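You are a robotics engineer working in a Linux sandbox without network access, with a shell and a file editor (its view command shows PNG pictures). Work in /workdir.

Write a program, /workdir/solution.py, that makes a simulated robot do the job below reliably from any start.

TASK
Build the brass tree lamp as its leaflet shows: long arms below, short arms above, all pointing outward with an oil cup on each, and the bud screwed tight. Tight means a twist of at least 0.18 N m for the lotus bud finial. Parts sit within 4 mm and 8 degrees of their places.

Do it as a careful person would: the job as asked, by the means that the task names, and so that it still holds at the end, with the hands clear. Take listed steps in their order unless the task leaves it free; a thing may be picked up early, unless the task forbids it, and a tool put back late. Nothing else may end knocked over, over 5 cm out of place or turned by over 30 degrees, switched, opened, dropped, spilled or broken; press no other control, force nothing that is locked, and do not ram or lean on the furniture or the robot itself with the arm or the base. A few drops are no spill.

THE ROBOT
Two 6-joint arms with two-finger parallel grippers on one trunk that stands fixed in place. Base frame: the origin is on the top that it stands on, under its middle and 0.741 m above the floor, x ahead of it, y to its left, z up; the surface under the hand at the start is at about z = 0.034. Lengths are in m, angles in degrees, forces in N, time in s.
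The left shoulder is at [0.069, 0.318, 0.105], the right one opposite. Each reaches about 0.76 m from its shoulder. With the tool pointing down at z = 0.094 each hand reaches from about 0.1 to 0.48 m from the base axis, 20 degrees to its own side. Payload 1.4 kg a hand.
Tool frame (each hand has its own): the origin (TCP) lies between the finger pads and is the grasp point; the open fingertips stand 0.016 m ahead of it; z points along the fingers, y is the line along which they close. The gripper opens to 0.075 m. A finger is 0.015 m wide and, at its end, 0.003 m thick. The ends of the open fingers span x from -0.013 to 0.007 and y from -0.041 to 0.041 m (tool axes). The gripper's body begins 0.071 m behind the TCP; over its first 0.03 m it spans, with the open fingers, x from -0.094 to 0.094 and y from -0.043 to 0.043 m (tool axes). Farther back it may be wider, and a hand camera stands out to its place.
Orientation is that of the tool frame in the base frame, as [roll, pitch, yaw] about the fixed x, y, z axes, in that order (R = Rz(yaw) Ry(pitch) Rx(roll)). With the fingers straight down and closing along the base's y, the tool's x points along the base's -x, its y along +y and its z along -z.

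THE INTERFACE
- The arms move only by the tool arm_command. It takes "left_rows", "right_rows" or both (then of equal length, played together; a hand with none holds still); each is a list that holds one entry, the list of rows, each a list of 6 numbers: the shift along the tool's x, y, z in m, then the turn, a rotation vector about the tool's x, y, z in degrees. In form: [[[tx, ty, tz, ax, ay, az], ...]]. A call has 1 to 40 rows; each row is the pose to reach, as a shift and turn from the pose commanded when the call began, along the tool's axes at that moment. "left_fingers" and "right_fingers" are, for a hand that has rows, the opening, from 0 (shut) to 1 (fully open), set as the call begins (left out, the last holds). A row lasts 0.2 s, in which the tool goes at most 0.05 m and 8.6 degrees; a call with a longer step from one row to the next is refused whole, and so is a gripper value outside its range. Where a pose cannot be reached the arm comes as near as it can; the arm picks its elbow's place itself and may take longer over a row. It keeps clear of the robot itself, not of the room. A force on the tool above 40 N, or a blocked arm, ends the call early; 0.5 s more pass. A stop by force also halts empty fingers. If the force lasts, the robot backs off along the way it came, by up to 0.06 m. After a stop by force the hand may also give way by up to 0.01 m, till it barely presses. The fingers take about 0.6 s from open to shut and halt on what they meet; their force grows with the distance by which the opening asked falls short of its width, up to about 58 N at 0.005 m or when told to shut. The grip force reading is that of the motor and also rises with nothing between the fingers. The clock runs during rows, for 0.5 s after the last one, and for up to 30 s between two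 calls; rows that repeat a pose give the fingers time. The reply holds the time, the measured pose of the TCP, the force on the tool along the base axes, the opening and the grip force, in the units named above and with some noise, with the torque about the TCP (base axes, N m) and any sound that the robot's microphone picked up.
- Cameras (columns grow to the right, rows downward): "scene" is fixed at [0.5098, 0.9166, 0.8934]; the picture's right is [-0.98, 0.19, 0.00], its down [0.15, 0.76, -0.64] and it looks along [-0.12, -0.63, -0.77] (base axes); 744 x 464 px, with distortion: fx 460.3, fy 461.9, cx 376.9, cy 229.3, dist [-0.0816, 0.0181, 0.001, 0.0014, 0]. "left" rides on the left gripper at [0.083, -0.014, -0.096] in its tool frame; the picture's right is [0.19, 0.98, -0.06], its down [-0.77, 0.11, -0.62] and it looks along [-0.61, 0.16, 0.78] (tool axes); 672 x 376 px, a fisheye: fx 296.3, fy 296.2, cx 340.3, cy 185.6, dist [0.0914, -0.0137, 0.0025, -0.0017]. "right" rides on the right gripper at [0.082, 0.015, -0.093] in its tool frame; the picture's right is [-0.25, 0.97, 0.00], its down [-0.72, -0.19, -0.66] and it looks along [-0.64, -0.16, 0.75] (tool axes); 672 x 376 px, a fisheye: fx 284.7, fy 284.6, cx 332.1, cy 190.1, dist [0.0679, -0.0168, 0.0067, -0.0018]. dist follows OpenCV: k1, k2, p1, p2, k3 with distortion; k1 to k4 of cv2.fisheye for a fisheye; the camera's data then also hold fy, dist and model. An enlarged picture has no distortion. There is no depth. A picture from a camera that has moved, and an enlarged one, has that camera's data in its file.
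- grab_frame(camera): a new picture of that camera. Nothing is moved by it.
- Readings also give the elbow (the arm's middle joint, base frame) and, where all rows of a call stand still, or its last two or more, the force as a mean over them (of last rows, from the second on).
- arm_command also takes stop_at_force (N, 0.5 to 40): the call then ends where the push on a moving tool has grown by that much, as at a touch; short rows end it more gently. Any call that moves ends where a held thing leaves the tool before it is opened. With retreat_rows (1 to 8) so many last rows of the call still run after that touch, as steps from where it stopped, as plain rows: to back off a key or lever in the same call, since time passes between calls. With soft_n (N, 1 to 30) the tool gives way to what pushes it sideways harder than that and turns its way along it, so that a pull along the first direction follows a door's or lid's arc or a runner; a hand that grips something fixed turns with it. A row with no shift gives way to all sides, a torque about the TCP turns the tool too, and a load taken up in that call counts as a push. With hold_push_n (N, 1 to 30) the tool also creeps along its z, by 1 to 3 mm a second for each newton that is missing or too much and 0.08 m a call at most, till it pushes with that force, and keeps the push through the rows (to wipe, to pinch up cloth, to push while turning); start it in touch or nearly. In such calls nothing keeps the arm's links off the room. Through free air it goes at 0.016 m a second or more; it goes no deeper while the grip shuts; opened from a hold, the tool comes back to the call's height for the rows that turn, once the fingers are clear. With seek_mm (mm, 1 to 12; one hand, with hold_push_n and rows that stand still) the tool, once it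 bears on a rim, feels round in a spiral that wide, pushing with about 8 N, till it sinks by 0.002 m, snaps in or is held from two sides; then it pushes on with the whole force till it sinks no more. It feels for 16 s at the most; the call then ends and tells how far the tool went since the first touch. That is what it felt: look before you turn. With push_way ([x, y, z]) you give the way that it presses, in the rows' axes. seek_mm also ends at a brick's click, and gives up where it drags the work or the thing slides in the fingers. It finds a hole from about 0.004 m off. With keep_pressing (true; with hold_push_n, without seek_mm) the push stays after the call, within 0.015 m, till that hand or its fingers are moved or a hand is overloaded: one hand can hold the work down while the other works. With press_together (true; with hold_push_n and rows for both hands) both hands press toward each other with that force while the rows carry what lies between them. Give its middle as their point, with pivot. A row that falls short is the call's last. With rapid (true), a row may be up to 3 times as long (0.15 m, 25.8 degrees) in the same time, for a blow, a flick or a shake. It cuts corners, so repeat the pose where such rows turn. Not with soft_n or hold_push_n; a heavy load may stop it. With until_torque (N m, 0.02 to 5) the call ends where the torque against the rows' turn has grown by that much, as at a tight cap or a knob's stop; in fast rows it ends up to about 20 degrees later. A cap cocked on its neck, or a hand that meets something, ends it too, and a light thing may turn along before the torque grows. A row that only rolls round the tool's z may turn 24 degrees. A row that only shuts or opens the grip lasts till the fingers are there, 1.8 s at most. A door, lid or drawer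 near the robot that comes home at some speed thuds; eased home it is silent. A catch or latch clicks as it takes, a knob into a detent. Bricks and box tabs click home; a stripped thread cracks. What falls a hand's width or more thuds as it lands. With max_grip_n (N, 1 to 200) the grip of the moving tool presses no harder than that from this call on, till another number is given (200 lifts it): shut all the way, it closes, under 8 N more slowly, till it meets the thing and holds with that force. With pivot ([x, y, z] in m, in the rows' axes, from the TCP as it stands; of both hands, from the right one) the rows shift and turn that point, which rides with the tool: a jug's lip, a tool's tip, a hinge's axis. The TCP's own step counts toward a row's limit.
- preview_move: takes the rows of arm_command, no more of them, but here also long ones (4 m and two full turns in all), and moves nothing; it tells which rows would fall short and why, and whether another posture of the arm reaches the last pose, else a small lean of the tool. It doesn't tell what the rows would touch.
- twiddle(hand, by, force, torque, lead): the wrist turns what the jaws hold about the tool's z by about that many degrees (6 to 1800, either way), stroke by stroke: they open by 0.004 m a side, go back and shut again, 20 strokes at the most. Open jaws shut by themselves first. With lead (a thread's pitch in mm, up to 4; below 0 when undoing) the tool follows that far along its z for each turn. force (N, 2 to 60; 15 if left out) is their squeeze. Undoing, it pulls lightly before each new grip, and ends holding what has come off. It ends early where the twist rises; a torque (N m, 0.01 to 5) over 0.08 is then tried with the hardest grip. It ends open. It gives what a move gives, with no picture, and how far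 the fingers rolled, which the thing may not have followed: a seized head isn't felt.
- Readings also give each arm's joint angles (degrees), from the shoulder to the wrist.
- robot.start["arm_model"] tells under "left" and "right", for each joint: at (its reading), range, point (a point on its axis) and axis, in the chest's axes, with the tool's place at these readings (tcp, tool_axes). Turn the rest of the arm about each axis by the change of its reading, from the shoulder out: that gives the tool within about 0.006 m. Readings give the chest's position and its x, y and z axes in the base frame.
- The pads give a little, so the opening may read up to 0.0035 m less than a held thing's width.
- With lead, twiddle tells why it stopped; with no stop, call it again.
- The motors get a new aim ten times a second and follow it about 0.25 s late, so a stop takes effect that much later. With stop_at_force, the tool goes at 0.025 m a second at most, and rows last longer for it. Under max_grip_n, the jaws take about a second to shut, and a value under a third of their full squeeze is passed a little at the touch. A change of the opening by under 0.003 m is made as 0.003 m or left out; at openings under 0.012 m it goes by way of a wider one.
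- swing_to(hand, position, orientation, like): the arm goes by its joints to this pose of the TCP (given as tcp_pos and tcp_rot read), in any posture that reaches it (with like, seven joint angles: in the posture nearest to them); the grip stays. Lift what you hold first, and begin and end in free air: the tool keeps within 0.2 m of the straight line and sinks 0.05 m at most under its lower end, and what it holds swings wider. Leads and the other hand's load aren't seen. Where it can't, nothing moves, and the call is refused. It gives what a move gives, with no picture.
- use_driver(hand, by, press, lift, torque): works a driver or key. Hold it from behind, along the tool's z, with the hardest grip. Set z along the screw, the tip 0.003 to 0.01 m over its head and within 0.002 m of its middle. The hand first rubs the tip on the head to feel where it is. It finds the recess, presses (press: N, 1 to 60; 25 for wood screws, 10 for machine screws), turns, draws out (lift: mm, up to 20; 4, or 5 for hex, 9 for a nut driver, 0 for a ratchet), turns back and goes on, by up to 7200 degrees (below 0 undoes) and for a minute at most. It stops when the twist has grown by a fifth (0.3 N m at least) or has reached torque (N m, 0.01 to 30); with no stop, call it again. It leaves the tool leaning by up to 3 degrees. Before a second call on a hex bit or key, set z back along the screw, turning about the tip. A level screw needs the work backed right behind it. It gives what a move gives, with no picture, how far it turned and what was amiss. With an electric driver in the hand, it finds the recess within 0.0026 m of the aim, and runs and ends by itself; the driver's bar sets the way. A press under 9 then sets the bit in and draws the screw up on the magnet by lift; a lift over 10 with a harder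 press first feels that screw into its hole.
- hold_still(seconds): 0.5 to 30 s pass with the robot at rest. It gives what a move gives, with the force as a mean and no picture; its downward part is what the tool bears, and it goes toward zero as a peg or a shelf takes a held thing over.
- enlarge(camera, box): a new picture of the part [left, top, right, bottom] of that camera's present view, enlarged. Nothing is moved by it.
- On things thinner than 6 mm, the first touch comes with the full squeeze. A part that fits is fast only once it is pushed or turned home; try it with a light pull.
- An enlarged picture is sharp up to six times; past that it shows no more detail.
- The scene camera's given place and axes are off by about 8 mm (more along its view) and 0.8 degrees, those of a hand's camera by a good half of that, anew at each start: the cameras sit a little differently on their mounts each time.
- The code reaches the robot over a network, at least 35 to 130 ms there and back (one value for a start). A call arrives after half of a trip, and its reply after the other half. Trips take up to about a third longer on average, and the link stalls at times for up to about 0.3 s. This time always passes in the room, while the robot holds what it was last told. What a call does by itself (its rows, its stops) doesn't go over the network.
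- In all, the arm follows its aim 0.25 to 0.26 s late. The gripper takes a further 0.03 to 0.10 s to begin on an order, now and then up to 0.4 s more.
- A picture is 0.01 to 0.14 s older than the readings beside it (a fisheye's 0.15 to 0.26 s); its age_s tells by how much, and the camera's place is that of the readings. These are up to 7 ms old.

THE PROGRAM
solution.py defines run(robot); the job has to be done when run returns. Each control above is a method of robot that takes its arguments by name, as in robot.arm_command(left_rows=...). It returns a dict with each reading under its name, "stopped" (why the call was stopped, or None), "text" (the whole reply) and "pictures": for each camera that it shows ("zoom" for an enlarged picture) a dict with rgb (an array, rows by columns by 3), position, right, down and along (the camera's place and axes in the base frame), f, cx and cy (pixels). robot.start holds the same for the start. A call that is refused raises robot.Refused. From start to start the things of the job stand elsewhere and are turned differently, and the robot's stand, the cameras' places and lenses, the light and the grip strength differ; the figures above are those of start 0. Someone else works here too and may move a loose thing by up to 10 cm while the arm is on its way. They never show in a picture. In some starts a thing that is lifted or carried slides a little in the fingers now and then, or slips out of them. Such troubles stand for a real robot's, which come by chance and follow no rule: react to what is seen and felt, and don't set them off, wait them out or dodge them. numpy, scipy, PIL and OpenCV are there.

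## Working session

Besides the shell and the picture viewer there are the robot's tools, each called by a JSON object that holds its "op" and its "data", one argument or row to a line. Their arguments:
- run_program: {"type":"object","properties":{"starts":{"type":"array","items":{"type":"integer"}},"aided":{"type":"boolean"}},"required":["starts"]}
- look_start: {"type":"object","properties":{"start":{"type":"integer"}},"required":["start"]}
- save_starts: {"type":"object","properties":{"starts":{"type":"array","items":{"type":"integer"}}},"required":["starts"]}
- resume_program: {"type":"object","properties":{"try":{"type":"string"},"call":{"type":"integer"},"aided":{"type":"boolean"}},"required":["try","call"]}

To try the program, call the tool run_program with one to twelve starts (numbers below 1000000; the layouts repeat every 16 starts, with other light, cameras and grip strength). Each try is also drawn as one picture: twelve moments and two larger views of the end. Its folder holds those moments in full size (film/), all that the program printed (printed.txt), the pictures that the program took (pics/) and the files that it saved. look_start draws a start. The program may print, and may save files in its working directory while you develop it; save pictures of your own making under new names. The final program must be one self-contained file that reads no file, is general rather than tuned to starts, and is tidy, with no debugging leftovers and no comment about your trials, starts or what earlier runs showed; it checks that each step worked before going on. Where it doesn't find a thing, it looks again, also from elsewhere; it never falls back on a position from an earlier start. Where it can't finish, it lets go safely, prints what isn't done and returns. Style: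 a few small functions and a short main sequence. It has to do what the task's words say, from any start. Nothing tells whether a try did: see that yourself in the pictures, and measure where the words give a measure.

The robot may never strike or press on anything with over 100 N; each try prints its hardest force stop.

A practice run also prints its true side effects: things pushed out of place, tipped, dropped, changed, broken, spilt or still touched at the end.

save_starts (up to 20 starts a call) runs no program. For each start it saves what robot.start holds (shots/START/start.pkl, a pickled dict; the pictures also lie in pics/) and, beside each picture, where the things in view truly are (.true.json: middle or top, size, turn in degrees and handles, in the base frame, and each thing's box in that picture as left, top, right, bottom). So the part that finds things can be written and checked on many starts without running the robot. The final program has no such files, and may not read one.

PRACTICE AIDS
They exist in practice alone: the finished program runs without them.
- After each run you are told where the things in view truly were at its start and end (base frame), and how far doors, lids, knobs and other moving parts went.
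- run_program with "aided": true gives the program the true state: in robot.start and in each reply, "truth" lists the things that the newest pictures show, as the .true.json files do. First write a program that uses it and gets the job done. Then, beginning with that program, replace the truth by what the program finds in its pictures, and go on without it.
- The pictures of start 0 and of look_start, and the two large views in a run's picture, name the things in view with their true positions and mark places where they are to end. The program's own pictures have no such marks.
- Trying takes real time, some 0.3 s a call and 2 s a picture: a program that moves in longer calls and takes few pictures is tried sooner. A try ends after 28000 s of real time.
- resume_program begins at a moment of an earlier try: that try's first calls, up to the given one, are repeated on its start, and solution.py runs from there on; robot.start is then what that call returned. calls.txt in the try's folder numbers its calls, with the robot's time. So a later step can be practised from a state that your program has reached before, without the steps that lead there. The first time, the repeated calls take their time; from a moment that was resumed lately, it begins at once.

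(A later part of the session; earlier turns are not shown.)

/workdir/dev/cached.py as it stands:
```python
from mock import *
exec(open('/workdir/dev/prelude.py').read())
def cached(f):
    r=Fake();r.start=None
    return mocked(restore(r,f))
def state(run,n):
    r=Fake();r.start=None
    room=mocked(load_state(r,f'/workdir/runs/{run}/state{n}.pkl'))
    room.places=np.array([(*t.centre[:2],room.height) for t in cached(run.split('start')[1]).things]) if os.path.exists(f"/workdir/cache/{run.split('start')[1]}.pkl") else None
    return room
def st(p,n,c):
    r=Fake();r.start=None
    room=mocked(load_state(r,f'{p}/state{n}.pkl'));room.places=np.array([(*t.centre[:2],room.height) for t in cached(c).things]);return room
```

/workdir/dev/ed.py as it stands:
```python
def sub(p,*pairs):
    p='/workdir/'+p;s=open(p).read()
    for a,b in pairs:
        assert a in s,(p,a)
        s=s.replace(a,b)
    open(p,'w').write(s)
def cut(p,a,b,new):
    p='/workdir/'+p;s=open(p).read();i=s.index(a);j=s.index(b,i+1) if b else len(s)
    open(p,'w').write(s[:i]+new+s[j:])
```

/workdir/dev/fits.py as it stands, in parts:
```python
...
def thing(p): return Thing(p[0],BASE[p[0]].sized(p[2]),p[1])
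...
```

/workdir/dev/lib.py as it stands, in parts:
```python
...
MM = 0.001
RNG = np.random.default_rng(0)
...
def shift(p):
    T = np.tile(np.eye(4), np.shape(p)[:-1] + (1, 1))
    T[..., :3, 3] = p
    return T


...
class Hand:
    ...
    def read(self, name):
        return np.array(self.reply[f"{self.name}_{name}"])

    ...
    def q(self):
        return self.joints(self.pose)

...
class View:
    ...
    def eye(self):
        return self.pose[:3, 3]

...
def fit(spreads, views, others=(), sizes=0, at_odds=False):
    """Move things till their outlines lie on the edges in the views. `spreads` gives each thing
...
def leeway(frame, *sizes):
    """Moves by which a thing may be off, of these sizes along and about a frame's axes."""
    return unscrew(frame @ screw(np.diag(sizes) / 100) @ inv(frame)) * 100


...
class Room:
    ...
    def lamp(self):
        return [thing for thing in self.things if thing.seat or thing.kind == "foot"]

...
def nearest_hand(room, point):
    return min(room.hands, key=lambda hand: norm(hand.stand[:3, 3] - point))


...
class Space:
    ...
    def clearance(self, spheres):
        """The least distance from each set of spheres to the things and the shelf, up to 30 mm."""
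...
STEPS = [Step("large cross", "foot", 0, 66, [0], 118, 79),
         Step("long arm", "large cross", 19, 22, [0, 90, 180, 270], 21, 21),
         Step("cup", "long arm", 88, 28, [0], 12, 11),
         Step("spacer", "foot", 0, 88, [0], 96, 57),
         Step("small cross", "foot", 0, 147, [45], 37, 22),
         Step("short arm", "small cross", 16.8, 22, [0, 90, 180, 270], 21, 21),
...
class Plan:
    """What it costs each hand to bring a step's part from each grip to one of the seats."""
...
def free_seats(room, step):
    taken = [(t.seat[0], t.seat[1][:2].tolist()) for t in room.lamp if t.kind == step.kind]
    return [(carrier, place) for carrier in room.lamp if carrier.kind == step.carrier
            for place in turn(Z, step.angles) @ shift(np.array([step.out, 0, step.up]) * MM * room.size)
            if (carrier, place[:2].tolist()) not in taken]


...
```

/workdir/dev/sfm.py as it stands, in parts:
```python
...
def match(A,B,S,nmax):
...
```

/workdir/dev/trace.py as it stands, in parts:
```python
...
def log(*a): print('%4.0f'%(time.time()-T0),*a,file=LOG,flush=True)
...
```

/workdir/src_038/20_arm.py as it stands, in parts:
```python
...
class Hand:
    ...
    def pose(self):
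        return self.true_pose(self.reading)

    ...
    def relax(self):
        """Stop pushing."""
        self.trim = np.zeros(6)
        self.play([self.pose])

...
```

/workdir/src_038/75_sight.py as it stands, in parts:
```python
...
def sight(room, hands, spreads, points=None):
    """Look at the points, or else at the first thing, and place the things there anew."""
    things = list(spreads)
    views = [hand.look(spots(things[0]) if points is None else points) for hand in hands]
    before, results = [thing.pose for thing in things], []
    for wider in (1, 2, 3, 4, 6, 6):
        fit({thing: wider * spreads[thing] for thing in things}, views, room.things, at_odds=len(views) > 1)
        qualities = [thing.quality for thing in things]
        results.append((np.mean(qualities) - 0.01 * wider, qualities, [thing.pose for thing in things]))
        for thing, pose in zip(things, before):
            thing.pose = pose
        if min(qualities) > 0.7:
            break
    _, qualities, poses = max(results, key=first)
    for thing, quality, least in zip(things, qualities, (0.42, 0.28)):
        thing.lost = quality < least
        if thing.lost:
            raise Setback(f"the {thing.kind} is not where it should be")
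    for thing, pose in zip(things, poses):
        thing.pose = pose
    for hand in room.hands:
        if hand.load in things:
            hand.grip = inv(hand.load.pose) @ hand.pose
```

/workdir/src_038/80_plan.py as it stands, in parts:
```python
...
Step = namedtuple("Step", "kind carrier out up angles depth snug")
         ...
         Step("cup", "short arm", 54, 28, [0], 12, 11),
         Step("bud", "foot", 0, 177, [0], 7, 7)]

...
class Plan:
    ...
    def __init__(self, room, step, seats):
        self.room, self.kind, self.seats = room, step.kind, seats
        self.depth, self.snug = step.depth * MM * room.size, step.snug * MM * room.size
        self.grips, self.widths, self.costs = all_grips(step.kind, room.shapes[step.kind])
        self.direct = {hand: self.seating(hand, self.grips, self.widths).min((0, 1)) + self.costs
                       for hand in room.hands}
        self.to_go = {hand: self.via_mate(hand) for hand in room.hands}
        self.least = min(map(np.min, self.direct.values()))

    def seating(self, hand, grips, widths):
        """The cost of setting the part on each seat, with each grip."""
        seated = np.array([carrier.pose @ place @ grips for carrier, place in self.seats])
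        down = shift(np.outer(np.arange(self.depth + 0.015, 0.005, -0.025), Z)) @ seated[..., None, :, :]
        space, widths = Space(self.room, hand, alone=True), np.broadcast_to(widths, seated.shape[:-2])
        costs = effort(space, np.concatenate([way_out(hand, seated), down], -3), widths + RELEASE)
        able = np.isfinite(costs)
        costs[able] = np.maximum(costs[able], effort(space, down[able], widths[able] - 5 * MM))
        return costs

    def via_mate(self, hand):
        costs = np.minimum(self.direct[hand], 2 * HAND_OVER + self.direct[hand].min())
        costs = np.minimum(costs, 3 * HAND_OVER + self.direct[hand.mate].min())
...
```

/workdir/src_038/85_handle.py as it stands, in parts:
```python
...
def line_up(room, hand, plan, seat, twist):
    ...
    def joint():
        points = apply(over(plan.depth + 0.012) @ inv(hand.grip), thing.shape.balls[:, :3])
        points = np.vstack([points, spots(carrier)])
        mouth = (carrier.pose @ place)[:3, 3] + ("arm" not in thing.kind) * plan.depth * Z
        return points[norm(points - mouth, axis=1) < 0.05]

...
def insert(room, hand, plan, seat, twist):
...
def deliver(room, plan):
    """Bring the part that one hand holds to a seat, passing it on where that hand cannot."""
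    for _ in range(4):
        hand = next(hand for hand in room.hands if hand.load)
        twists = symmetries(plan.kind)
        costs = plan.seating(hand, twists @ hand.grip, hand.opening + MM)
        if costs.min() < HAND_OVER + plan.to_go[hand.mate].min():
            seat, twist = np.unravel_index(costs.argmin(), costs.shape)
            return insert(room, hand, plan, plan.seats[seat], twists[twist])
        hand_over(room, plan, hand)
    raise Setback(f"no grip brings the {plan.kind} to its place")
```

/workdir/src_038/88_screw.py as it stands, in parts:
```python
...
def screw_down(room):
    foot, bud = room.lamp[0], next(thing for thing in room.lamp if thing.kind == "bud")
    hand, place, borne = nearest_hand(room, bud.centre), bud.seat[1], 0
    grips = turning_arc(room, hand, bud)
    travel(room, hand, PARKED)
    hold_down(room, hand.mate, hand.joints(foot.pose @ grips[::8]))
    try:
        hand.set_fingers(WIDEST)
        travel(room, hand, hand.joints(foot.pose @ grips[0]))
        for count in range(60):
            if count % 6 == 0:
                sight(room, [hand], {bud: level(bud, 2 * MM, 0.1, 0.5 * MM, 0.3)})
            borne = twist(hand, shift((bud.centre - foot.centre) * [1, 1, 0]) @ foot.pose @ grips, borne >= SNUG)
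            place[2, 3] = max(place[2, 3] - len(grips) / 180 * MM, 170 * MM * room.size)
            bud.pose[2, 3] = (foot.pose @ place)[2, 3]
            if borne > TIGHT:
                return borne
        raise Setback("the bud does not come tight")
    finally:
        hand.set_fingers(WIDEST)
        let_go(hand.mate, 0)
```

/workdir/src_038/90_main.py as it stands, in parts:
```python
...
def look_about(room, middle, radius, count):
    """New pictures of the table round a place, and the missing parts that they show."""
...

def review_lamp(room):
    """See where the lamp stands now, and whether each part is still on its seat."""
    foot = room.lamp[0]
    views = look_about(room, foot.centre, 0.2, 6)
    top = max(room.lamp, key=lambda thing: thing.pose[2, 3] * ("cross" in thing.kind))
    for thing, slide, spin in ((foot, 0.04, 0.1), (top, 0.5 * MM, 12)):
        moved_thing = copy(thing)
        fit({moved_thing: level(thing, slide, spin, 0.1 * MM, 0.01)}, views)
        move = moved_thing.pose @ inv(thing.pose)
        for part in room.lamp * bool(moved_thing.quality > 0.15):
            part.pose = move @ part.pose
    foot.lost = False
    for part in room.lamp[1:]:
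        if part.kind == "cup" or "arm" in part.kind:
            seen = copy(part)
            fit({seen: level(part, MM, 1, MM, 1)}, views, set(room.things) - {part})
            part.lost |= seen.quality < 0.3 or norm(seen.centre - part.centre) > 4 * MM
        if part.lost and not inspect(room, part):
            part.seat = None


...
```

```bash
cd /workdir && cat src/70_survey.py src/58_find.py
```

```text
# ---------------------------------------------------------------- the first look round

def find_shelf(room):
    """The shelf's front is the longest line where the table meets something yellow."""
    height, width = room.robot.start["pictures"]["scene"]["rgb"].shape[:2]
    view = View(None, room.robot.enlarge(camera="scene", box=[0, 0, width, height])["pictures"]["zoom"])
    image = cv2.GaussianBlur(view.rgb.astype(np.float32), (0, 0), 1)
    points = grid(np.arange(0.2, 0.8, 0.005), np.arange(-0.9, 0.9, 0.01), [0])[:, :, 0]
    lines = []
    for angle in range(-70, 71):
        pixels = view.project(apply(turn(Z, angle), points)).astype(np.float32)
        red, green, blue = cv2.split(cv2.blur(cv2.remap(image, pixels, None, cv2.INTER_LINEAR), (1, 5)))
        step = np.clip((red - blue)[6:] - (red - blue)[:-6], 0, 40) * (red > 1.1 * green)[:-6]
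        lines.append((step.sum(1).max(), angle, points[step.sum(1).argmax(), 0, 0]))
    _, angle, room.edge = max(lines)
    room.ahead = turn(Z, angle)[:3, 0]


def refine_shelf(room, views):
    """Place the shelf's front where the hand cameras see the table end."""
    along = np.cross(Z, room.ahead)
    marks = grid(np.arange(-0.07, 0.07, MM), np.arange(-0.8, 0.8, 0.01))
    points = marks @ [room.ahead, along] + room.edge * room.ahead + room.height * Z
    table = sum(v.pixel(np.int8((v.colours == TABLE) & v.filled), v.project(points)) for v in views)
    steps = table[:-4] - table[4:]
    lines = []
    for slope in np.arange(-0.05, 0.05, 0.001):
        sums, bins = np.histogram(marks[2:-2] @ [1, -slope], 100, (-0.05, 0.05), weights=1.0 * steps)
        lines.append((sums.max(), bins[sums.argmax()], slope))
    _, offset, slope = max(lines)
    room.ahead, room.edge = unit(room.ahead - slope * along), (room.edge + offset) / np.hypot(1, slope)


def table_cells(room):
    cells = grid(np.arange(-0.1, 0.95, 0.04), np.arange(-0.8, 0.8, 0.04), [room.height]).reshape(-1, 3)
    past = cells @ room.ahead - room.edge
    reach = cdist(cells, [hand.stand[:3, 3] for hand in room.hands]).min(1)
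    return cells[(past < 0.02) & (past > -0.6) & (reach < 0.82)]


def outlooks(room, hand, cells, seen, count):
    """Unlike postures to look at the table from, chosen for the cells that were seen least."""
    q = RNG.uniform([-100, -55, -65, 0, -70, -112], [100, 65, 60, 84, 70, 112], (60000, 6))
    cameras = hand.tool(q) @ hand.mount
    q = q[(cameras[:, 2, 2] < -0.3) & (np.abs(cameras[:, 2, 3] - 0.34) < 0.07)][:2500]
    q = q[Space(room, hand, room.cruise).gap(q) > 0.02]
    cameras = hand.tool(q) @ hand.mount
    x, y, z = np.moveaxis(apply(inv(cameras), cells), -1, 0)
    distance = np.sqrt(x * x + y * y + z * z)
    cover = (cameras[:, 2, 3:] / distance - 0.5).clip(0, 0.3) / 0.3
    cover *= (y > -0.7 * z) & (y < 0.1 * z) & (np.abs(x) < 1.3 * z)
    goals = []
    for _ in range(count):
        best = (cover @ 0.5**seen * cdist(q, [hand.q, *goals]).min(1).clip(0, 60)).argmax()
        goals.append(q[best])
        seen += cover[best]
    return goals


def scan(room, hands, cells, count):
    """So many pictures of the cells from each of the hands."""
    seen, views = np.zeros(len(cells)), []
    for hand in hands:
        goals = outlooks(room, hand, cells, seen, count)
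        while goals:
            with suppress(Setback):
                travel(room, hand, goals.pop(np.abs(goals - hand.q).sum(1).argmin()))
                views.append(hand.look_round())
        travel(room, hand, PARKED)
    if len(views) < 0.6 * count * len(hands):
        raise Setback("the arms find no way to look at the table")
    return views


def survey(room):
    for hand in room.hands:
        hand.anchor()
        hand.sweep(hand.q + [0, -12, -10, 0, 0, 0])
        hand.sweep([hand.q[0], *PARKED[1:]])
    views = scan(room, room.hands, table_cells(room), 13)
    for hand in room.hands:
        learn_colours(hand, [view for view in views if view.hand is hand])
    return views
# ---------------------------------------------------------------- finding things on the table

# How each kind may rest on the table: its tilts about its own x and then about the level y.
RESTS = {"foot": [(0, 0)], "large block": [(0, 0), (90, 0)], "small block": [(0, 0), (90, 0)],
         "large cross": [(0, 0), (90, 45), (90, 0)], "small cross": [(0, 0), (90, 45), (90, 0)],
         "long arm": [(88, -4), (-88, -4), (0, 0)], "short arm": [(88, -6), (-88, -6), (0, 0)],
         "cup": [(0, 0), (72, 0), (180, 0)], "spacer": [(0, 0), (81, 0)], "bud": [(82, 0), (0, 0)]}
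VOXEL = np.array([2, 2, 4]) * MM


def rests(kind, shape, lean=0):
    """Poses in which a thing lies on the table, or leans by that much on something else."""
    for (x, y), (dx, dy) in product(RESTS[kind], {(lean, 0), (-lean, 0), (0, lean), (0, -lean)}):
        rest = turn(Y, y + dy) @ turn(X, x + dx)
        yield shift(-apply(rest, shape.skin)[:, 2].min() * Z) @ rest


class Volume:
    """A grid over the table that holds how brassy each place looks, averaged over the views."""

    def __init__(self, room, views, cells):
        self.corner = np.r_[cells.min(0)[:2] - 0.02, room.height + VOXEL[2] / 2]
        size = np.ceil((np.ptp(cells, axis=0)[:2] + 0.04) / VOXEL[:2]).astype(int)
        sums = np.zeros((24, *size, 2), np.float32)
        for view, block in product(views, [thing for thing in room.things if "block" in thing.kind]):
            view.mask_wood(apply(block.pose, block.shape.edges[:, 0]))
        for view in views:
            rays = (grid(*map(np.arange, view.rgb.shape[:2]))[..., ::-1] - view.centre) / view.f
            steep = -(rays @ view.pose[2, :2] + view.pose[2, 2]) / np.sqrt(1 + (rays**2).sum(2))
            weight = ((steep - 0.25).clip(0)**2 * (view.filled & ~view.fingers)
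                      * np.where(view.colours == OTHER, 0.3, 1))
            image = np.float32(np.dstack([weight * np.array([0, 0, 0.55, 1])[view.colours], weight]))
            for k, layer in enumerate(sums):
                layer += view.plan_view(image, self.corner + k * VOXEL * Z, VOXEL[0], size)
        self.value = np.moveaxis(sums[..., 0] / (sums[..., 1] + 0.02), 0, 2).copy()

    def steps(self, offsets):
        """How far apart in the flattened grid places are that differ by the offsets."""
        return np.rint(offsets / VOXEL).astype(int) @ self.value.strides // self.value.itemsize

    def at(self, points):
        return self.value.take(self.steps(points - self.corner), mode="clip")

    def matches(self, shape, rest, spots):
        """Poses of a shape, resting so with a middle point on each spot and turned as fits best
        there, and by how much the inside of each is brassier than its surroundings."""
        inside = apply(rest, shape.cloud)
        inside = inside[inside[:, 2] < 0.09]
        count, off = (80, 7 * MM) if shape.bounds[3] < 0.08 else (250, 18 * MM)
        around = RNG.choice(inside, 4000) + unit(RNG.normal(size=(4000, 3)) * [1, 1, 0]) * off
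        around = around[cKDTree(inside).query(around)[0] > 0.65 * off][:2 * count]
        around = around[~shape.hides(apply(inv(rest), around), inv(rest)[:3, 2])][:count]
        middle = inside[norm(inside - inside.mean(0), axis=1).argmin()]
        spots = spots[self.at(spots + middle * Z) > 0.3]
        turns = turn(Z, np.arange(0, 360, 9)) @ shift(-middle * [1, 1, 0])
        pattern = apply(turns, np.vstack([RNG.choice(inside, len(around)), around])) - VOXEL * Z / 2
        origins = self.steps(spots + VOXEL * Z / 2 - self.corner)
        signs = np.repeat(np.float32([1, -1]), len(around)) / len(around)
        scores = np.array([signs @ self.value.take(p[:, None] + origins, mode="clip") for p in self.steps(pattern)])
        return shift(spots) @ turns[scores.argmax(0)] @ rest, scores.max(0)


def leeway(frame, *sizes):
    """Moves by which a thing may be off, of these sizes along and about a frame's axes."""
    return unscrew(frame @ screw(np.diag(sizes) / 100) @ inv(frame)) * 100


def level(thing, slide, spin, lift, tilt):
    centre = shift(thing.shape.bounds[:3])
    centre[:3, :3] = thing.pose[:3, :3].T
    return leeway(centre, slide, slide, lift, tilt, tilt, spin)


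def best_views(thing, views, others):
    """The views that show the thing best, from different sides."""
    points = thing.skin[::len(thing.skin) // 30]
    rays = np.array([view.eye for view in views]) - points.mean(0)
    worth = [np.mean(v.shows(points, others) & (v.pixel(v.colours, v.project(points)) != OTHER)) for v in views]
    worth, chosen = np.power(worth, 4) / norm(rays, axis=1)**2, []
    while len(chosen) < 4 and worth.max() > 0.2:
        chosen.append(views[worth.argmax()])
        worth *= norm(unit(rays) - unit(rays[worth.argmax()]), axis=1).clip(0, 0.6) / 0.6
    return chosen


def overlaps(thing, others):
    points = thing.skin[::len(thing.skin) // 80]
    near = [other.skin[::4] for other in others if norm((other.pose - thing.pose)[:3, 3]) < 0.25]
    return bool(near) and np.mean(cdist(points, np.vstack(near)).min(1) < 4 * MM) > 0.2


def guesses(room, volume, kinds, lean):
    """Where the brass in the volume suggests things of the kinds."""
    places = volume.corner * [1, 1, 0] + grid(*map(np.arange, volume.value.shape[:2]), [0])[:, :, 0] * VOXEL
    volume.value[places @ room.ahead > room.edge - 2 * MM] = 0
    for known in room.things:
        if "block" not in known.kind:
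            low = known.cloud[known.cloud[:, 2] < room.height + 0.035] * [1, 1, 0]
            volume.value[cKDTree(low).query(places, distance_upper_bound=3 * MM)[0] < 1] = 0
    spots = places[volume.value.max(2) > 0.3] + room.height * Z
    for kind in dict.fromkeys(kinds):
        shape, ranked = room.shapes[kind], []
        for rest in rests(kind, shape, lean):
            poses, scores = volume.matches(shape, rest, thin(spots, np.ptp(shape.skin) / 35))
            centres = apply(poses, shape.bounds[None, :3])[:, 0]
            for _ in range(kinds.count(kind) + 2):
                if len(scores) and scores.max() > 0.1:
                    ranked.append((scores.max(), Thing(kind, shape, poses[scores.argmax()])))
                    scores[norm(centres - centres[scores.argmax()], axis=1) < 0.6 * shape.bounds[3]] = 0
        yield from (thing for _, thing in sorted(ranked, key=lambda r: -r[0])[:kinds.count(kind) + 3])


def fit_guess(thing, views, others, lean):
    """The foot gives the size of all things. The volume shows neither how its post is turned nor,
    for sure, which end of an arm is which."""
    slide, spin, sizes = {"foot": (5, 0.1, 0.04), "block": (8, 5, 0), "cross": (3, 20, 0)}.get(
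        thing.kind.split()[-1], (3, 5, 0))
    tilt = 2 + lean / 4 if thing.kind in PARTS else 0.2
    fit({thing: level(thing, slide * MM, spin, (1 + lean / 8) * MM, tilt)}, views, others, sizes)
    angles = range(0, 90, 15) if thing.kind == "foot" else [180] * ("arm" in thing.kind and int(thing.quality < 0.6))
    turned = [Thing(thing.kind, thing.shape, shift(thing.centre) @ turn(Z, angle) @ shift(-thing.centre) @ thing.pose)
              for angle in angles]
    for other in turned:
        fit({other: level(other, MM if sizes else 5 * MM, 5, MM, tilt)}, views, others, sizes / 8)
    return max([thing, *turned], key=lambda other: other.quality)


def find(room, views, volume, kinds):
    """Add to the room those things of the kinds that the views show, the clearest first."""
    kinds = list(kinds)
    for least, lean in ((0.6, 0), (0.6, 14), (0.55, 30), (0.5, 0), (0.45, 20), (0.36, 0)):
        tried = [fit_guess(thing, chosen, room.things, lean) for thing in guesses(room, volume, kinds, lean)
                 if not overlaps(thing, room.things) and (chosen := best_views(thing, views, room.things))]
        for thing in sorted(tried, key=lambda thing: -thing.quality):
            if thing.kind in kinds and thing.quality > least and not overlaps(thing, room.things):
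                room.things.append(thing)
                kinds.remove(thing.kind)
```

```bash
cd /workdir/dev && OMP_NUM_THREADS=1 timeout 300 python3 fits.py 039_start37 166 030_start23 180 030_start16 186 039_start41 246 -full 2>&1 | tail -3
```

```text
(no output)
```

View /workdir/view/m.png

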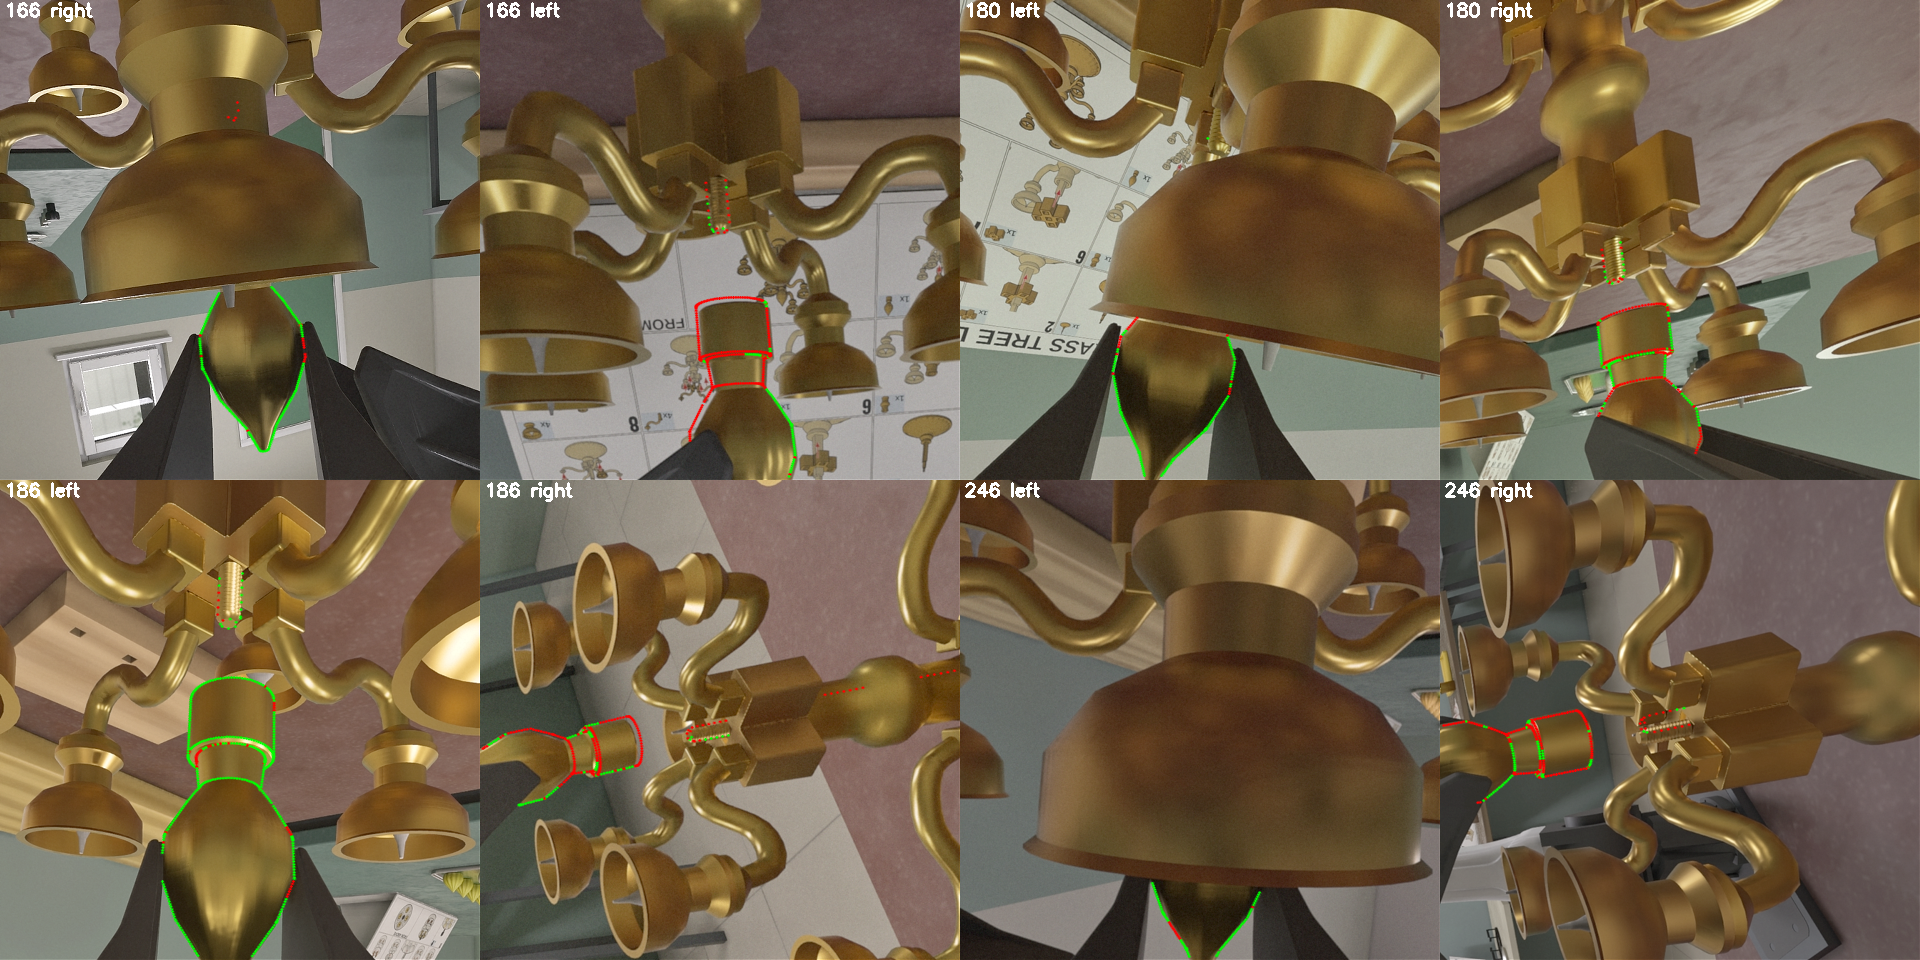

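```bash
cd /workdir/dev && cat > qstat.py <<'E'
import re,glob,sys,collections,numpy as np
S=collections.defaultdict(list)
for f in sorted(sum([glob.glob(f'/workdir/runs/{r}_start*/log.txt') for r in sys.argv[1:]],[])):
    L=open(f).read().split('\n');grp=[];ctx=''
    def flush():
        global grp
        if grp:
            b=max(range(len(grp)),key=lambda i:np.mean(grp[i][1])-.01*(1,2,3,4,6,6)[i])
            S[ctx,grp[0][0]].append((*grp[b][1],b,f.split('/')[3][-2:],grp[b][2]))
        grp=[]
    for l in L:
        m=re.match(r'\s*\d+\s+fit(\d+) (.*)',l)
        if m:
            ks=re.findall(r'([a-z][a-z ]+) q([\d.]+)',m[2]);k=tuple(a.strip() for a,_ in ks);q=[float(b) for _,b in ks]
            if grp and grp[0][0]!=k: flush()
            grp.append((k,q,m[1]))
            if min(q)>.7 or len(grp)==6 or ctx in('review_lamp','look_about'): flush()
        else:
            flush()
            m=re.match(r'\s*\d+ ([a-z_]+)',l)
            if m: ctx=m[1]
            if '41' in f and 'WORK 39' in l: break
for k,v in sorted(S.items()):
    for i,n in enumerate(k[1]):
        w=sorted(v,key=lambda r:r[i])
        print(k[0],k[1],n,len(v),'med %.2f'%np.median([r[i] for r in v]),'low',[f'{r[i]}({r[-2]}:{r[-1]})' for r in w[:3]])
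E
python3 qstat.py 030 039
```

```text
drag ('cup',) cup 34 med 0.96 low ['0.89(21:216)', '0.89(21:221)', '0.91(21:217)']
drag ('foot',) foot 5 med 0.82 low ['0.38(35:6)', '0.69(35:15)', '0.82(35:23)']
drag ('long arm',) long arm 23 med 0.85 low ['0.4(18:75)', '0.64(18:81)', '0.71(18:70)']
drag ('short arm',) short arm 3 med 0.89 low ['0.86(35:137)', '0.89(35:136)', '0.91(41:198)']
drag ('small cross',) small cross 1 med 0.94 low ['0.94(40:108)']
hand_over ('bud',) bud 12 med 0.79 low ['0.69(40:223)', '0.74(20:172)', '0.76(16:184)']
hand_over ('cup',) cup 20 med 0.92 low ['0.89(16:176)', '0.89(18:229)', '0.89(40:186)']
hand_over ('large cross',) large cross 8 med 0.92 low ['0.86(37:4)', '0.89(37:7)', '0.9(37:6)']
hand_over ('long arm',) long arm 101 med 0.83 low ['0.69(35:67)', '0.74(43:46)', '0.76(18:94)']
hand_over ('short arm',) short arm 98 med 0.85 low ['0.74(17:120)', '0.74(43:120)', '0.76(23:134)']
hand_over ('small cross',) small cross 2 med 0.89 low ['0.89(37:85)', '0.89(37:86)']
insert ('bud',) bud 16 med 0.71 low ['0.56(35:191)', '0.62(20:180)', '0.66(37:177)']
insert ('bud', 'foot') bud 15 med 0.80 low ['0.62(40:230)', '0.68(17:181)', '0.7(20:174)']
insert ('bud', 'foot') foot 15 med 0.47 low ['0.32(41:252)', '0.34(37:166)', '0.35(17:181)']
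insert ('cup', 'long arm') cup 158 med 0.89 low ['0.74(43:78)', '0.77(20:65)', '0.77(23:101)']
insert ('cup', 'long arm') long arm 158 med 0.86 low ['0.6(41:110)', '0.71(37:69)', '0.72(41:125)']
insert ('cup', 'short arm') cup 139 med 0.87 low ['0.62(40:188)', '0.64(40:200)', '0.67(40:195)']
insert ('cup', 'short arm') short arm 139 med 0.85 low ['0.48(18:196)', '0.64(20:132)', '0.71(40:206)']
insert ('large cross',) large cross 22 med 0.87 low ['0.72(21:18)', '0.79(37:9)', '0.79(41:7)']
insert ('large cross', 'foot') large cross 17 med 0.88 low ['0.82(16:6)', '0.83(37:8)', '0.85(35:34)']
insert ('large cross', 'foot') foot 17 med 0.86 low ['0.09(23:18)', '0.83(40:18)', '0.84(35:34)']
insert ('long arm', 'large cross') long arm 144 med 0.82 low ['0.31(18:40)', '0.59(21:46)', '0.6(16:40)']
insert ('long arm', 'large cross') large cross 144 med 0.81 low ['0.5(18:40)', '0.61(21:64)', '0.62(20:27)']
insert ('short arm', 'small cross') short arm 141 med 0.82 low ['0.64(40:141)', '0.68(23:135)', '0.68(41:178)']
insert ('short arm', 'small cross') small cross 141 med 0.85 low ['0.67(37:117)', '0.67(41:178)', '0.67(41:204)']
insert ('small cross',) small cross 22 med 0.90 low ['0.79(41:148)', '0.85(21:138)', '0.85(37:94)']
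insert ('small cross', 'foot') small cross 14 med 0.86 low ['0.81(37:87)', '0.81(41:147)', '0.82(18:140)']
insert ('small cross', 'foot') foot 14 med 0.78 low ['0.6(37:87)', '0.7(21:136)', '0.73(17:105)']
insert ('spacer',) spacer 22 med 0.78 low ['0.62(20:82)', '0.65(21:125)', '0.67(17:95)']
insert ('spacer', 'foot') spacer 16 med 0.80 low ['0.7(20:80)', '0.74(20:79)', '0.75(40:105)']
insert ('spacer', 'foot') foot 16 med 0.86 low ['0.81(41:141)', '0.84(16:83)', '0.85(23:106)']
inspect ('cup',) cup 19 med 0.79 low ['0.1(35:216)', '0.11(35:221)', '0.15(35:202)']
inspect ('cup', 'long arm') cup 9 med 0.91 low ['0.84(16:237)', '0.91(20:199)', '0.91(20:205)']
inspect ('cup', 'long arm') long arm 9 med 0.84 low ['0.55(35:227)', '0.69(35:206)', '0.78(35:212)']
inspect ('cup', 'short arm') cup 4 med 0.86 low ['0.71(35:229)', '0.85(35:215)', '0.88(18:212)']
inspect ('cup', 'short arm') short arm 4 med 0.80 low ['0.7(35:229)', '0.76(35:201)', '0.85(18:212)']
inspect ('long arm',) long arm 16 med 0.74 low ['0.57(16:247)', '0.66(16:239)', '0.68(17:214)']
inspect ('long arm', 'large cross') long arm 3 med 0.79 low ['0.69(17:207)', '0.79(40:261)', '0.9(18:48)']
inspect ('long arm', 'large cross') large cross 3 med 0.75 low ['0.73(40:261)', '0.75(17:207)', '0.9(18:48)']
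inspect ('short arm',) short arm 18 med 0.73 low ['0.65(40:263)', '0.66(20:209)', '0.66(35:230)']
inspect ('short arm', 'small cross') short arm 1 med 0.73 low ['0.73(18:209)']
inspect ('short arm', 'small cross') small cross 1 med 0.79 low ['0.79(18:209)']
look_about ('cup',) cup 47 med 0.80 low ['0.6(23:194)', '0.63(16:235)', '0.63(23:197)']
look_about ('foot',) foot 22 med 0.62 low ['0.36(23:192)', '0.37(37:182)', '0.37(43:168)']
look_about ('large cross',) large cross 1 med 0.50 low ['0.5(18:44)']
look_about ('long arm',) long arm 17 med 0.69 low ['0.29(17:205)', '0.54(40:258)', '0.6(23:204)']
look_about ('short arm',) short arm 14 med 0.70 low ['0.57(23:202)', '0.59(23:205)', '0.62(37:197)']
look_about ('small cross',) small cross 9 med 0.35 low ['0.26(35:198)', '0.27(20:195)', '0.32(17:199)']
pick ('bud',) bud 38 med 0.79 low ['0.35(20:158)', '0.46(40:217)', '0.52(40:212)']
pick ('cup',) cup 306 med 0.94 low ['0.0(17:2)', '0.0(21:84)', '0.0(21:107)']
pick ('large cross',) large cross 33 med 0.88 low ['0.77(40:15)', '0.81(41:4)', '0.82(37:2)']
pick ('long arm',) long arm 148 med 0.85 low ['0.1(40:10)', '0.3(43:30)', '0.66(40:55)']
pick ('short arm',) short arm 148 med 0.86 low ['0.73(20:97)', '0.75(21:166)', '0.75(41:163)']
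pick ('small cross',) small cross 36 med 0.92 low ['0.82(21:133)', '0.83(41:145)', '0.84(37:82)']
pick ('spacer',) spacer 38 med 0.88 low ['0.75(41:137)', '0.79(37:73)', '0.8(20:77)']
put_down ('bud',) bud 1 med 0.81 low ['0.81(40:5)']
put_down ('cup',) cup 3 med 0.94 low ['0.92(35:30)', '0.94(17:11)', '0.97(41:118)']
put_down ('long arm',) long arm 3 med 0.87 low ['0.35(41:48)', '0.87(23:9)', '0.91(18:54)']
put_down ('short arm',) short arm 4 med 0.85 low ['0.34(16:131)', '0.84(23:5)', '0.87(18:4)']
put_down ('small cross',) small cross 1 med 0.92 low ['0.92(16:91)']
put_down ('spacer',) spacer 1 med 0.93 low ['0.93(43:5)']
screw_down ('bud',) bud 33 med 0.84 low ['0.45(16:224)', '0.5(16:218)', '0.53(16:212)']
```

```bash
cd /workdir && diff -rq src src_038; python3 - <<'E'
import sys;sys.path.insert(0,'/workdir/dev')
from ed import *
sub('src/20_arm.py',('''        """Stop pushing."""
        self.trim = np.zeros(6)
''','''        """Stop pushing."""
'''))
sub('src/80_plan.py',('Step("bud", "foot", 0, 177, [0], 7, 7)','Step("bud", "small cross", 0, 30, [0], 7, 7)'),
('''        self.grips, self.widths, self.costs = all''','''        self.mouth = shift(("arm" not in step.kind) * self.depth * Z)
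        self.grips, self.widths, self.costs = all'''),
('''"""The cost of setting the part on each seat, with each grip."""''','''"""The cost of setting the part on each seat, with each grip; more where the camera is blind to it."""'''),
('''widths[able] - 5 * MM))
        return costs''','''widths[able] - 5 * MM))
        ends = (down[..., 0, :, :] @ hand.mount)[able], (seated @ inv(grips) @ self.mouth)[able]
        gaze = np.linspace(*ends, 20, axis=1)[:, :-3, :, 3] * [1, 1, 1, 6 * MM]
        costs[able] += 2 * (space.clearance(gaze) < 0)
        return costs'''))
sub('src/85_handle.py',('''        mouth = (carrier.pose @ place)[:3, 3] + ("arm" not in thing.kind) * plan.depth * Z
        return points[norm(points - mouth, axis=1) < 0.05]''','''        return points[norm(points - (carrier.pose @ place @ plan.mouth)[:3, 3], axis=1) < 0.05]'''),
('''            seat, twist = np.unravel_index(costs.argmin(), costs.shape)''','''            costs += 0.5 * room.failures * RNG.random(costs.shape)
            seat, twist = np.unravel_index(costs.argmin(), costs.shape)'''))
sub('src/75_sight.py',('''    for thing, quality, least in zip(things, qualities, (0.42, 0.28)):
        thing.lost = quality < least''','''    for thing, quality in zip(things, qualities):
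        thing.lost = quality < 0.42'''))
sub('src/88_screw.py',('hand, place, borne = nearest_hand(room, bud.centre), bud.seat[1], 0','hand, (cross, place), borne = nearest_hand(room, bud.centre), bud.seat, 0'),
('170 * MM * room.size)\n            bud.pose[2, 3] = (foot.pose @ place)','23 * MM * room.size)\n            bud.pose[2, 3] = (cross.pose @ place)'))
cut('src/90_main.py','def review_lamp(room):','    foot.lost = False\n','''def resting_on(room, carrier):
    return [carrier] + [t for part in room.lamp[1:] if part.seat[0] is carrier for t in resting_on(room, part)]


def realign(room, views, carrier, marks, slide, spin):
    """Shift and turn a carrier with all that rests on it, as the views show the clearest of the marks."""
    moves = [(0.25, np.eye(4))]
    for mark in marks:
        seen = copy(mark)
        fit({seen: leeway(inv(mark.pose) @ carrier.pose, slide, slide, 0.1 * MM, 0.01, 0.01, spin)}, views)
        moves.append((seen.quality, seen.pose @ inv(mark.pose)))
    for part in resting_on(room, carrier):
        part.pose = max(moves, key=first)[1] @ part.pose


def review_lamp(room):
    """See where the lamp stands now, and whether each part is still on its seat."""
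    foot = room.lamp[0]
    views = look_about(room, foot.centre, 0.2, 6)
    realign(room, views, foot, [foot], 0.04, 0.1)
    for carrier in [foot] + [part for part in room.lamp if "cross" in part.kind]:
        marks = [part for part in resting_on(room, carrier) if part.kind.endswith(("arm", "cross"))]
        realign(room, views, carrier, marks or [foot], 0.3 * MM, 12)
''')
E
cat dev/ed.py; sed -n 36,75p src/90_main.py
```

```text
def sub(p,*pairs):
    p='/workdir/'+p;s=open(p).read()
    for a,b in pairs:
        assert a in s,(p,a)
        s=s.replace(a,b)
    open(p,'w').write(s)
def cut(p,a,b,new):
    p='/workdir/'+p;s=open(p).read();i=s.index(a);j=s.index(b,i+1) if b else len(s)
    open(p,'w').write(s[:i]+new+s[j:])
    if missing(room):
        find(room, views, Volume(room, views, cells), missing(room))
    return views


def resting_on(room, carrier):
    return [carrier] + [t for part in room.lamp[1:] if part.seat[0] is carrier for t in resting_on(room, part)]


def realign(room, views, carrier, marks, slide, spin):
    """Shift and turn a carrier with all that rests on it, as the views show the clearest of the marks."""
    moves = [(0.25, np.eye(4))]
    for mark in marks:
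        seen = copy(mark)
        fit({seen: leeway(inv(mark.pose) @ carrier.pose, slide, slide, 0.1 * MM, 0.01, 0.01, spin)}, views)
        moves.append((seen.quality, seen.pose @ inv(mark.pose)))
    for part in resting_on(room, carrier):
        part.pose = max(moves, key=first)[1] @ part.pose


def review_lamp(room):
    """See where the lamp stands now, and whether each part is still on its seat."""
    foot = room.lamp[0]
    views = look_about(room, foot.centre, 0.2, 6)
    realign(room, views, foot, [foot], 0.04, 0.1)
    for carrier in [foot] + [part for part in room.lamp if "cross" in part.kind]:
        marks = [part for part in resting_on(room, carrier) if part.kind.endswith(("arm", "cross"))]
        realign(room, views, carrier, marks or [foot], 0.3 * MM, 12)
    foot.lost = False
    for part in room.lamp[1:]:
        if part.kind == "cup" or "arm" in part.kind:
            seen = copy(part)
            fit({seen: level(part, MM, 1, MM, 1)}, views, set(room.things) - {part})
            part.lost |= seen.quality < 0.3 or norm(seen.centre - part.centre) > 4 * MM
        if part.lost and not inspect(room, part):
            part.seat = None


def inspect(room, part):
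    """Whether a close look, or else another from elsewhere, shows the part on its seat."""
```

```bash
cd /workdir && python3 - <<'E'
import sys;sys.path.insert(0,'/workdir/dev')
from ed import *
sub('src/80_plan.py',('[:, :-3, :, 3]','[:, :-6, :, 3]'))
E
diff -rq src src_038; python3 build.py lib; cd dev; cat mock.py | head -60; cat dry.py
```

```text
Files src/20_arm.py and src_038/20_arm.py differ
Files src/75_sight.py and src_038/75_sight.py differ
Files src/80_plan.py and src_038/80_plan.py differ
Files src/85_handle.py and src_038/85_handle.py differ
Files src/88_screw.py and src_038/88_screw.py differ
Files src/90_main.py and src_038/90_main.py differ
from off import *
class Mock:
    Refused=type("Refused",(Exception,),{})
    """kinematic stand-in: reaches every row exactly"""
    def __init__(s,start):
        s.start=start;s.state=dict(start,stopped=None,text='');s.rows=0;s.calls=0
    def T(s,n):
        T=shift(np.array(s.state[n+'_tcp_pos'],float));T[:3,:3]=Rotation.from_euler('xyz',s.state[n+'_tcp_rot'],degrees=True).as_matrix();return T
    def arm_command(s,**k):
        s.calls+=1
        for n in ('left','right'):
            if n+'_rows' in k:
                R=screw(k[n+'_rows'][0]);s.rows+=len(R);assert len(R)<=40
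                st=unscrew(inv(np.concatenate([np.eye(4)[None],R[:-1]]))@R);m=3 if k.get('rapid') else 1
                assert norm(st[:,:3],axis=1).max()<.05*m and norm(st[:,3:],axis=1).max()<8.6*m,st
                T=s.T(n)@R[-1];s.state=dict(s.state,**{n+'_tcp_pos':T[:3,3],n+'_tcp_rot':Rotation.from_matrix(T[:3,:3]).as_euler('xyz',degrees=True)})
                if n+'_fingers' in k: s.state[n+'_opening']=k[n+'_fingers']*.075
        return s.state
    def swing_to(s,**k): return s.state
    def hold_still(s,**k): return s.state
def mocked(room):
    room.robot=Mock(room.robot.start)
    for h in room.hands: h.robot=room.robot
    return room
"""dry run of solution.py on the kinematic mock, without vision"""
from cached import *
import os,traceback
for f in sys.argv[1:]:
    os.makedirs(f'/tmp/dry_start{f}',exist_ok=True);os.chdir(f'/tmp/dry_start{f}')
    G={};exec(compile(open('/workdir/solution.py').read(),'/workdir/solution.py','exec'),G)
    def sight(room,hands,spreads,p=None):
        for t in spreads: t.lost=False
    _gr=G["grasp"]
    def grasp(hand,thing,g,w,**k):
        sf=hand.set_fingers;hand.set_fingers=lambda o:sf(.004 if thing.kind=="cup" and abs(g[2,1])>.5 else w);_gr(hand,thing,g,w);del hand.set_fingers
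    def review(room):
        for t in room.lamp: t.lost=False
    _drag=G['drag']
    def drag(room,t,*a):
        _drag(room,t,*a);t.lost=False
    def twist(h,arc,g): h.glide(arc[0]);h.play(arc[::3]);return .4
    def look(*a): raise SystemExit('missing')
    G.update(sight=sight,grasp=grasp,review_lamp=review,drag=drag,twist=twist,look_about=look)
    _sb=G['Setback'].__init__;ns=[0]
    def sb(self,*a):
        _sb(self,*a);fr=sys._getframe(1)
        while fr and 'room' not in fr.f_locals: fr=fr.f_back
        ns[0]+=1;G['save_state'](fr.f_locals['room'],f'sb{ns[0]}.pkl')
        if ns[0]>14: raise SystemExit('too many')
    G['Setback'].__init__=sb;G['print']=lambda s,*a,**k:s.startswith('Setback') or print(s,*a,**k)
    m=Mock(pickle.load(open(f'/workdir/cache/{f}.pkl','rb'))['start']);t0=time.process_time()
    try: G['run'](m)
    except SystemExit as e: print(e)
    except Exception: print(traceback.format_exc(limit=-2)[-500:])
    L=open('log.txt').read()
    print('==',f,'cpu %.0f'%(time.process_time()-t0),'calls',m.calls,'rows',m.rows,{k:L.count(' '+k+' ')-L.count('glide '+k) for k in 'pick hand_over insert put_down drag'.split()},dict(Counter(l.split('SETBACK')[1] for l in L.split('\n') if 'SETBACK' in l)),flush=True)
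```

```bash
cd /workdir/dev && cat > t_gaze.py <<'E'
"""how the line-of-sight cost changes the least seating cost, on saved states"""
from cached import *
import lib,inspect as I,textwrap
src=textwrap.dedent(I.getsource(Plan.seating)).replace('+= 2 *','+= 0 *');G=dict(vars(lib));exec(src,G)
class Old(Plan): seating=G['seating']
for run in sys.argv[1:]:
    out=[];seen=set()
    for n in range(2,45):
        if not os.path.exists(f'/workdir/runs/{run}/state{n}.pkl'): continue
        room=state(run,n)
        steps=[s for s in STEPS if free_seats(room,s)]
        if not steps or len(room.lamp) in seen: continue
        seen.add(len(room.lamp));s=steps[0]
        if len(free_seats(room,s))>1: continue
        a,b=Old(room,s,free_seats(room,s)),Plan(room,s,free_seats(room,s))
        da=np.concatenate(list(a.direct.values()));db=np.concatenate(list(b.direct.values()));ok=np.isfinite(da)
        out.append('%s %.1f>%.1f (%d/%d)'%(s.kind,a.least,b.least,(db[ok]-da[ok]>1).sum(),ok.sum()))
    print(run,'; '.join(out),flush=True)
E
(OMP_NUM_THREADS=1 timeout 560 python3 t_gaze.py 039_start41 039_start35 030_start23 & OMP_NUM_THREADS=1 timeout 560 python3 t_gaze.py 039_start37 039_start40 039_start43; wait) 2>&1 | tail -20
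```

```text
039_start37 long arm 0.9>0.9 (6/127); cup 0.2>0.2 (0/60); spacer 0.6>0.6 (0/99); small cross 0.3>0.3 (0/45); short arm 0.7>0.7 (7/82); cup 0.2>0.2 (0/62); bud 0.6>0.6 (1/8); bud 1.3>1.4 (1/7)
039_start41 large cross 0.4>0.4 (0/14); long arm 1.3>1.3 (10/58); cup 0.2>0.2 (0/63); spacer 0.6>0.6 (0/86); small cross 0.3>0.3 (0/51); short arm 0.8>0.8 (9/75); cup 0.2>0.2 (0/60); bud 0.6>0.7 (0/8); bud inf>inf (0/0)
039_start40 large cross 0.3>0.3 (0/15); long arm 1.3>1.3 (7/49); cup 0.2>0.2 (0/61); spacer 0.6>0.6 (0/74); small cross 0.3>0.3 (0/37); short arm 1.3>1.7 (12/57); cup 0.3>0.3 (1/34); bud 0.6>0.6 (0/7); bud 1.5>1.5 (0/4)
039_start35 large cross 3.4>3.4 (0/1); long arm 1.4>1.4 (17/65); cup 0.2>0.2 (0/30); spacer 0.6>0.6 (0/77); small cross 0.3>0.3 (0/43); short arm 1.0>1.6 (16/66); cup 0.4>0.4 (0/34); bud 0.7>0.7 (0/7); bud 1.5>1.5 (0/5)
039_start43 large cross 0.3>0.3 (0/20); long arm 1.3>1.3 (12/54); cup 0.2>0.2 (0/57); spacer 0.6>0.6 (0/90); small cross 0.3>0.3 (0/48); short arm 1.2>1.6 (4/46); cup 0.3>0.3 (1/44); bud 0.6>0.7 (0/8); bud 1.5>1.8 (1/7)
030_start23 large cross 0.3>0.3 (0/34); long arm 1.3>1.4 (10/45); cup 0.2>0.2 (0/62); spacer 0.6>0.6 (0/82); small cross 0.3>0.3 (0/37); short arm 0.7>2.7 (12/52); cup 0.3>0.3 (1/42); bud 0.6>0.6 (0/7); bud 1.3>1.3 (0/7)
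```

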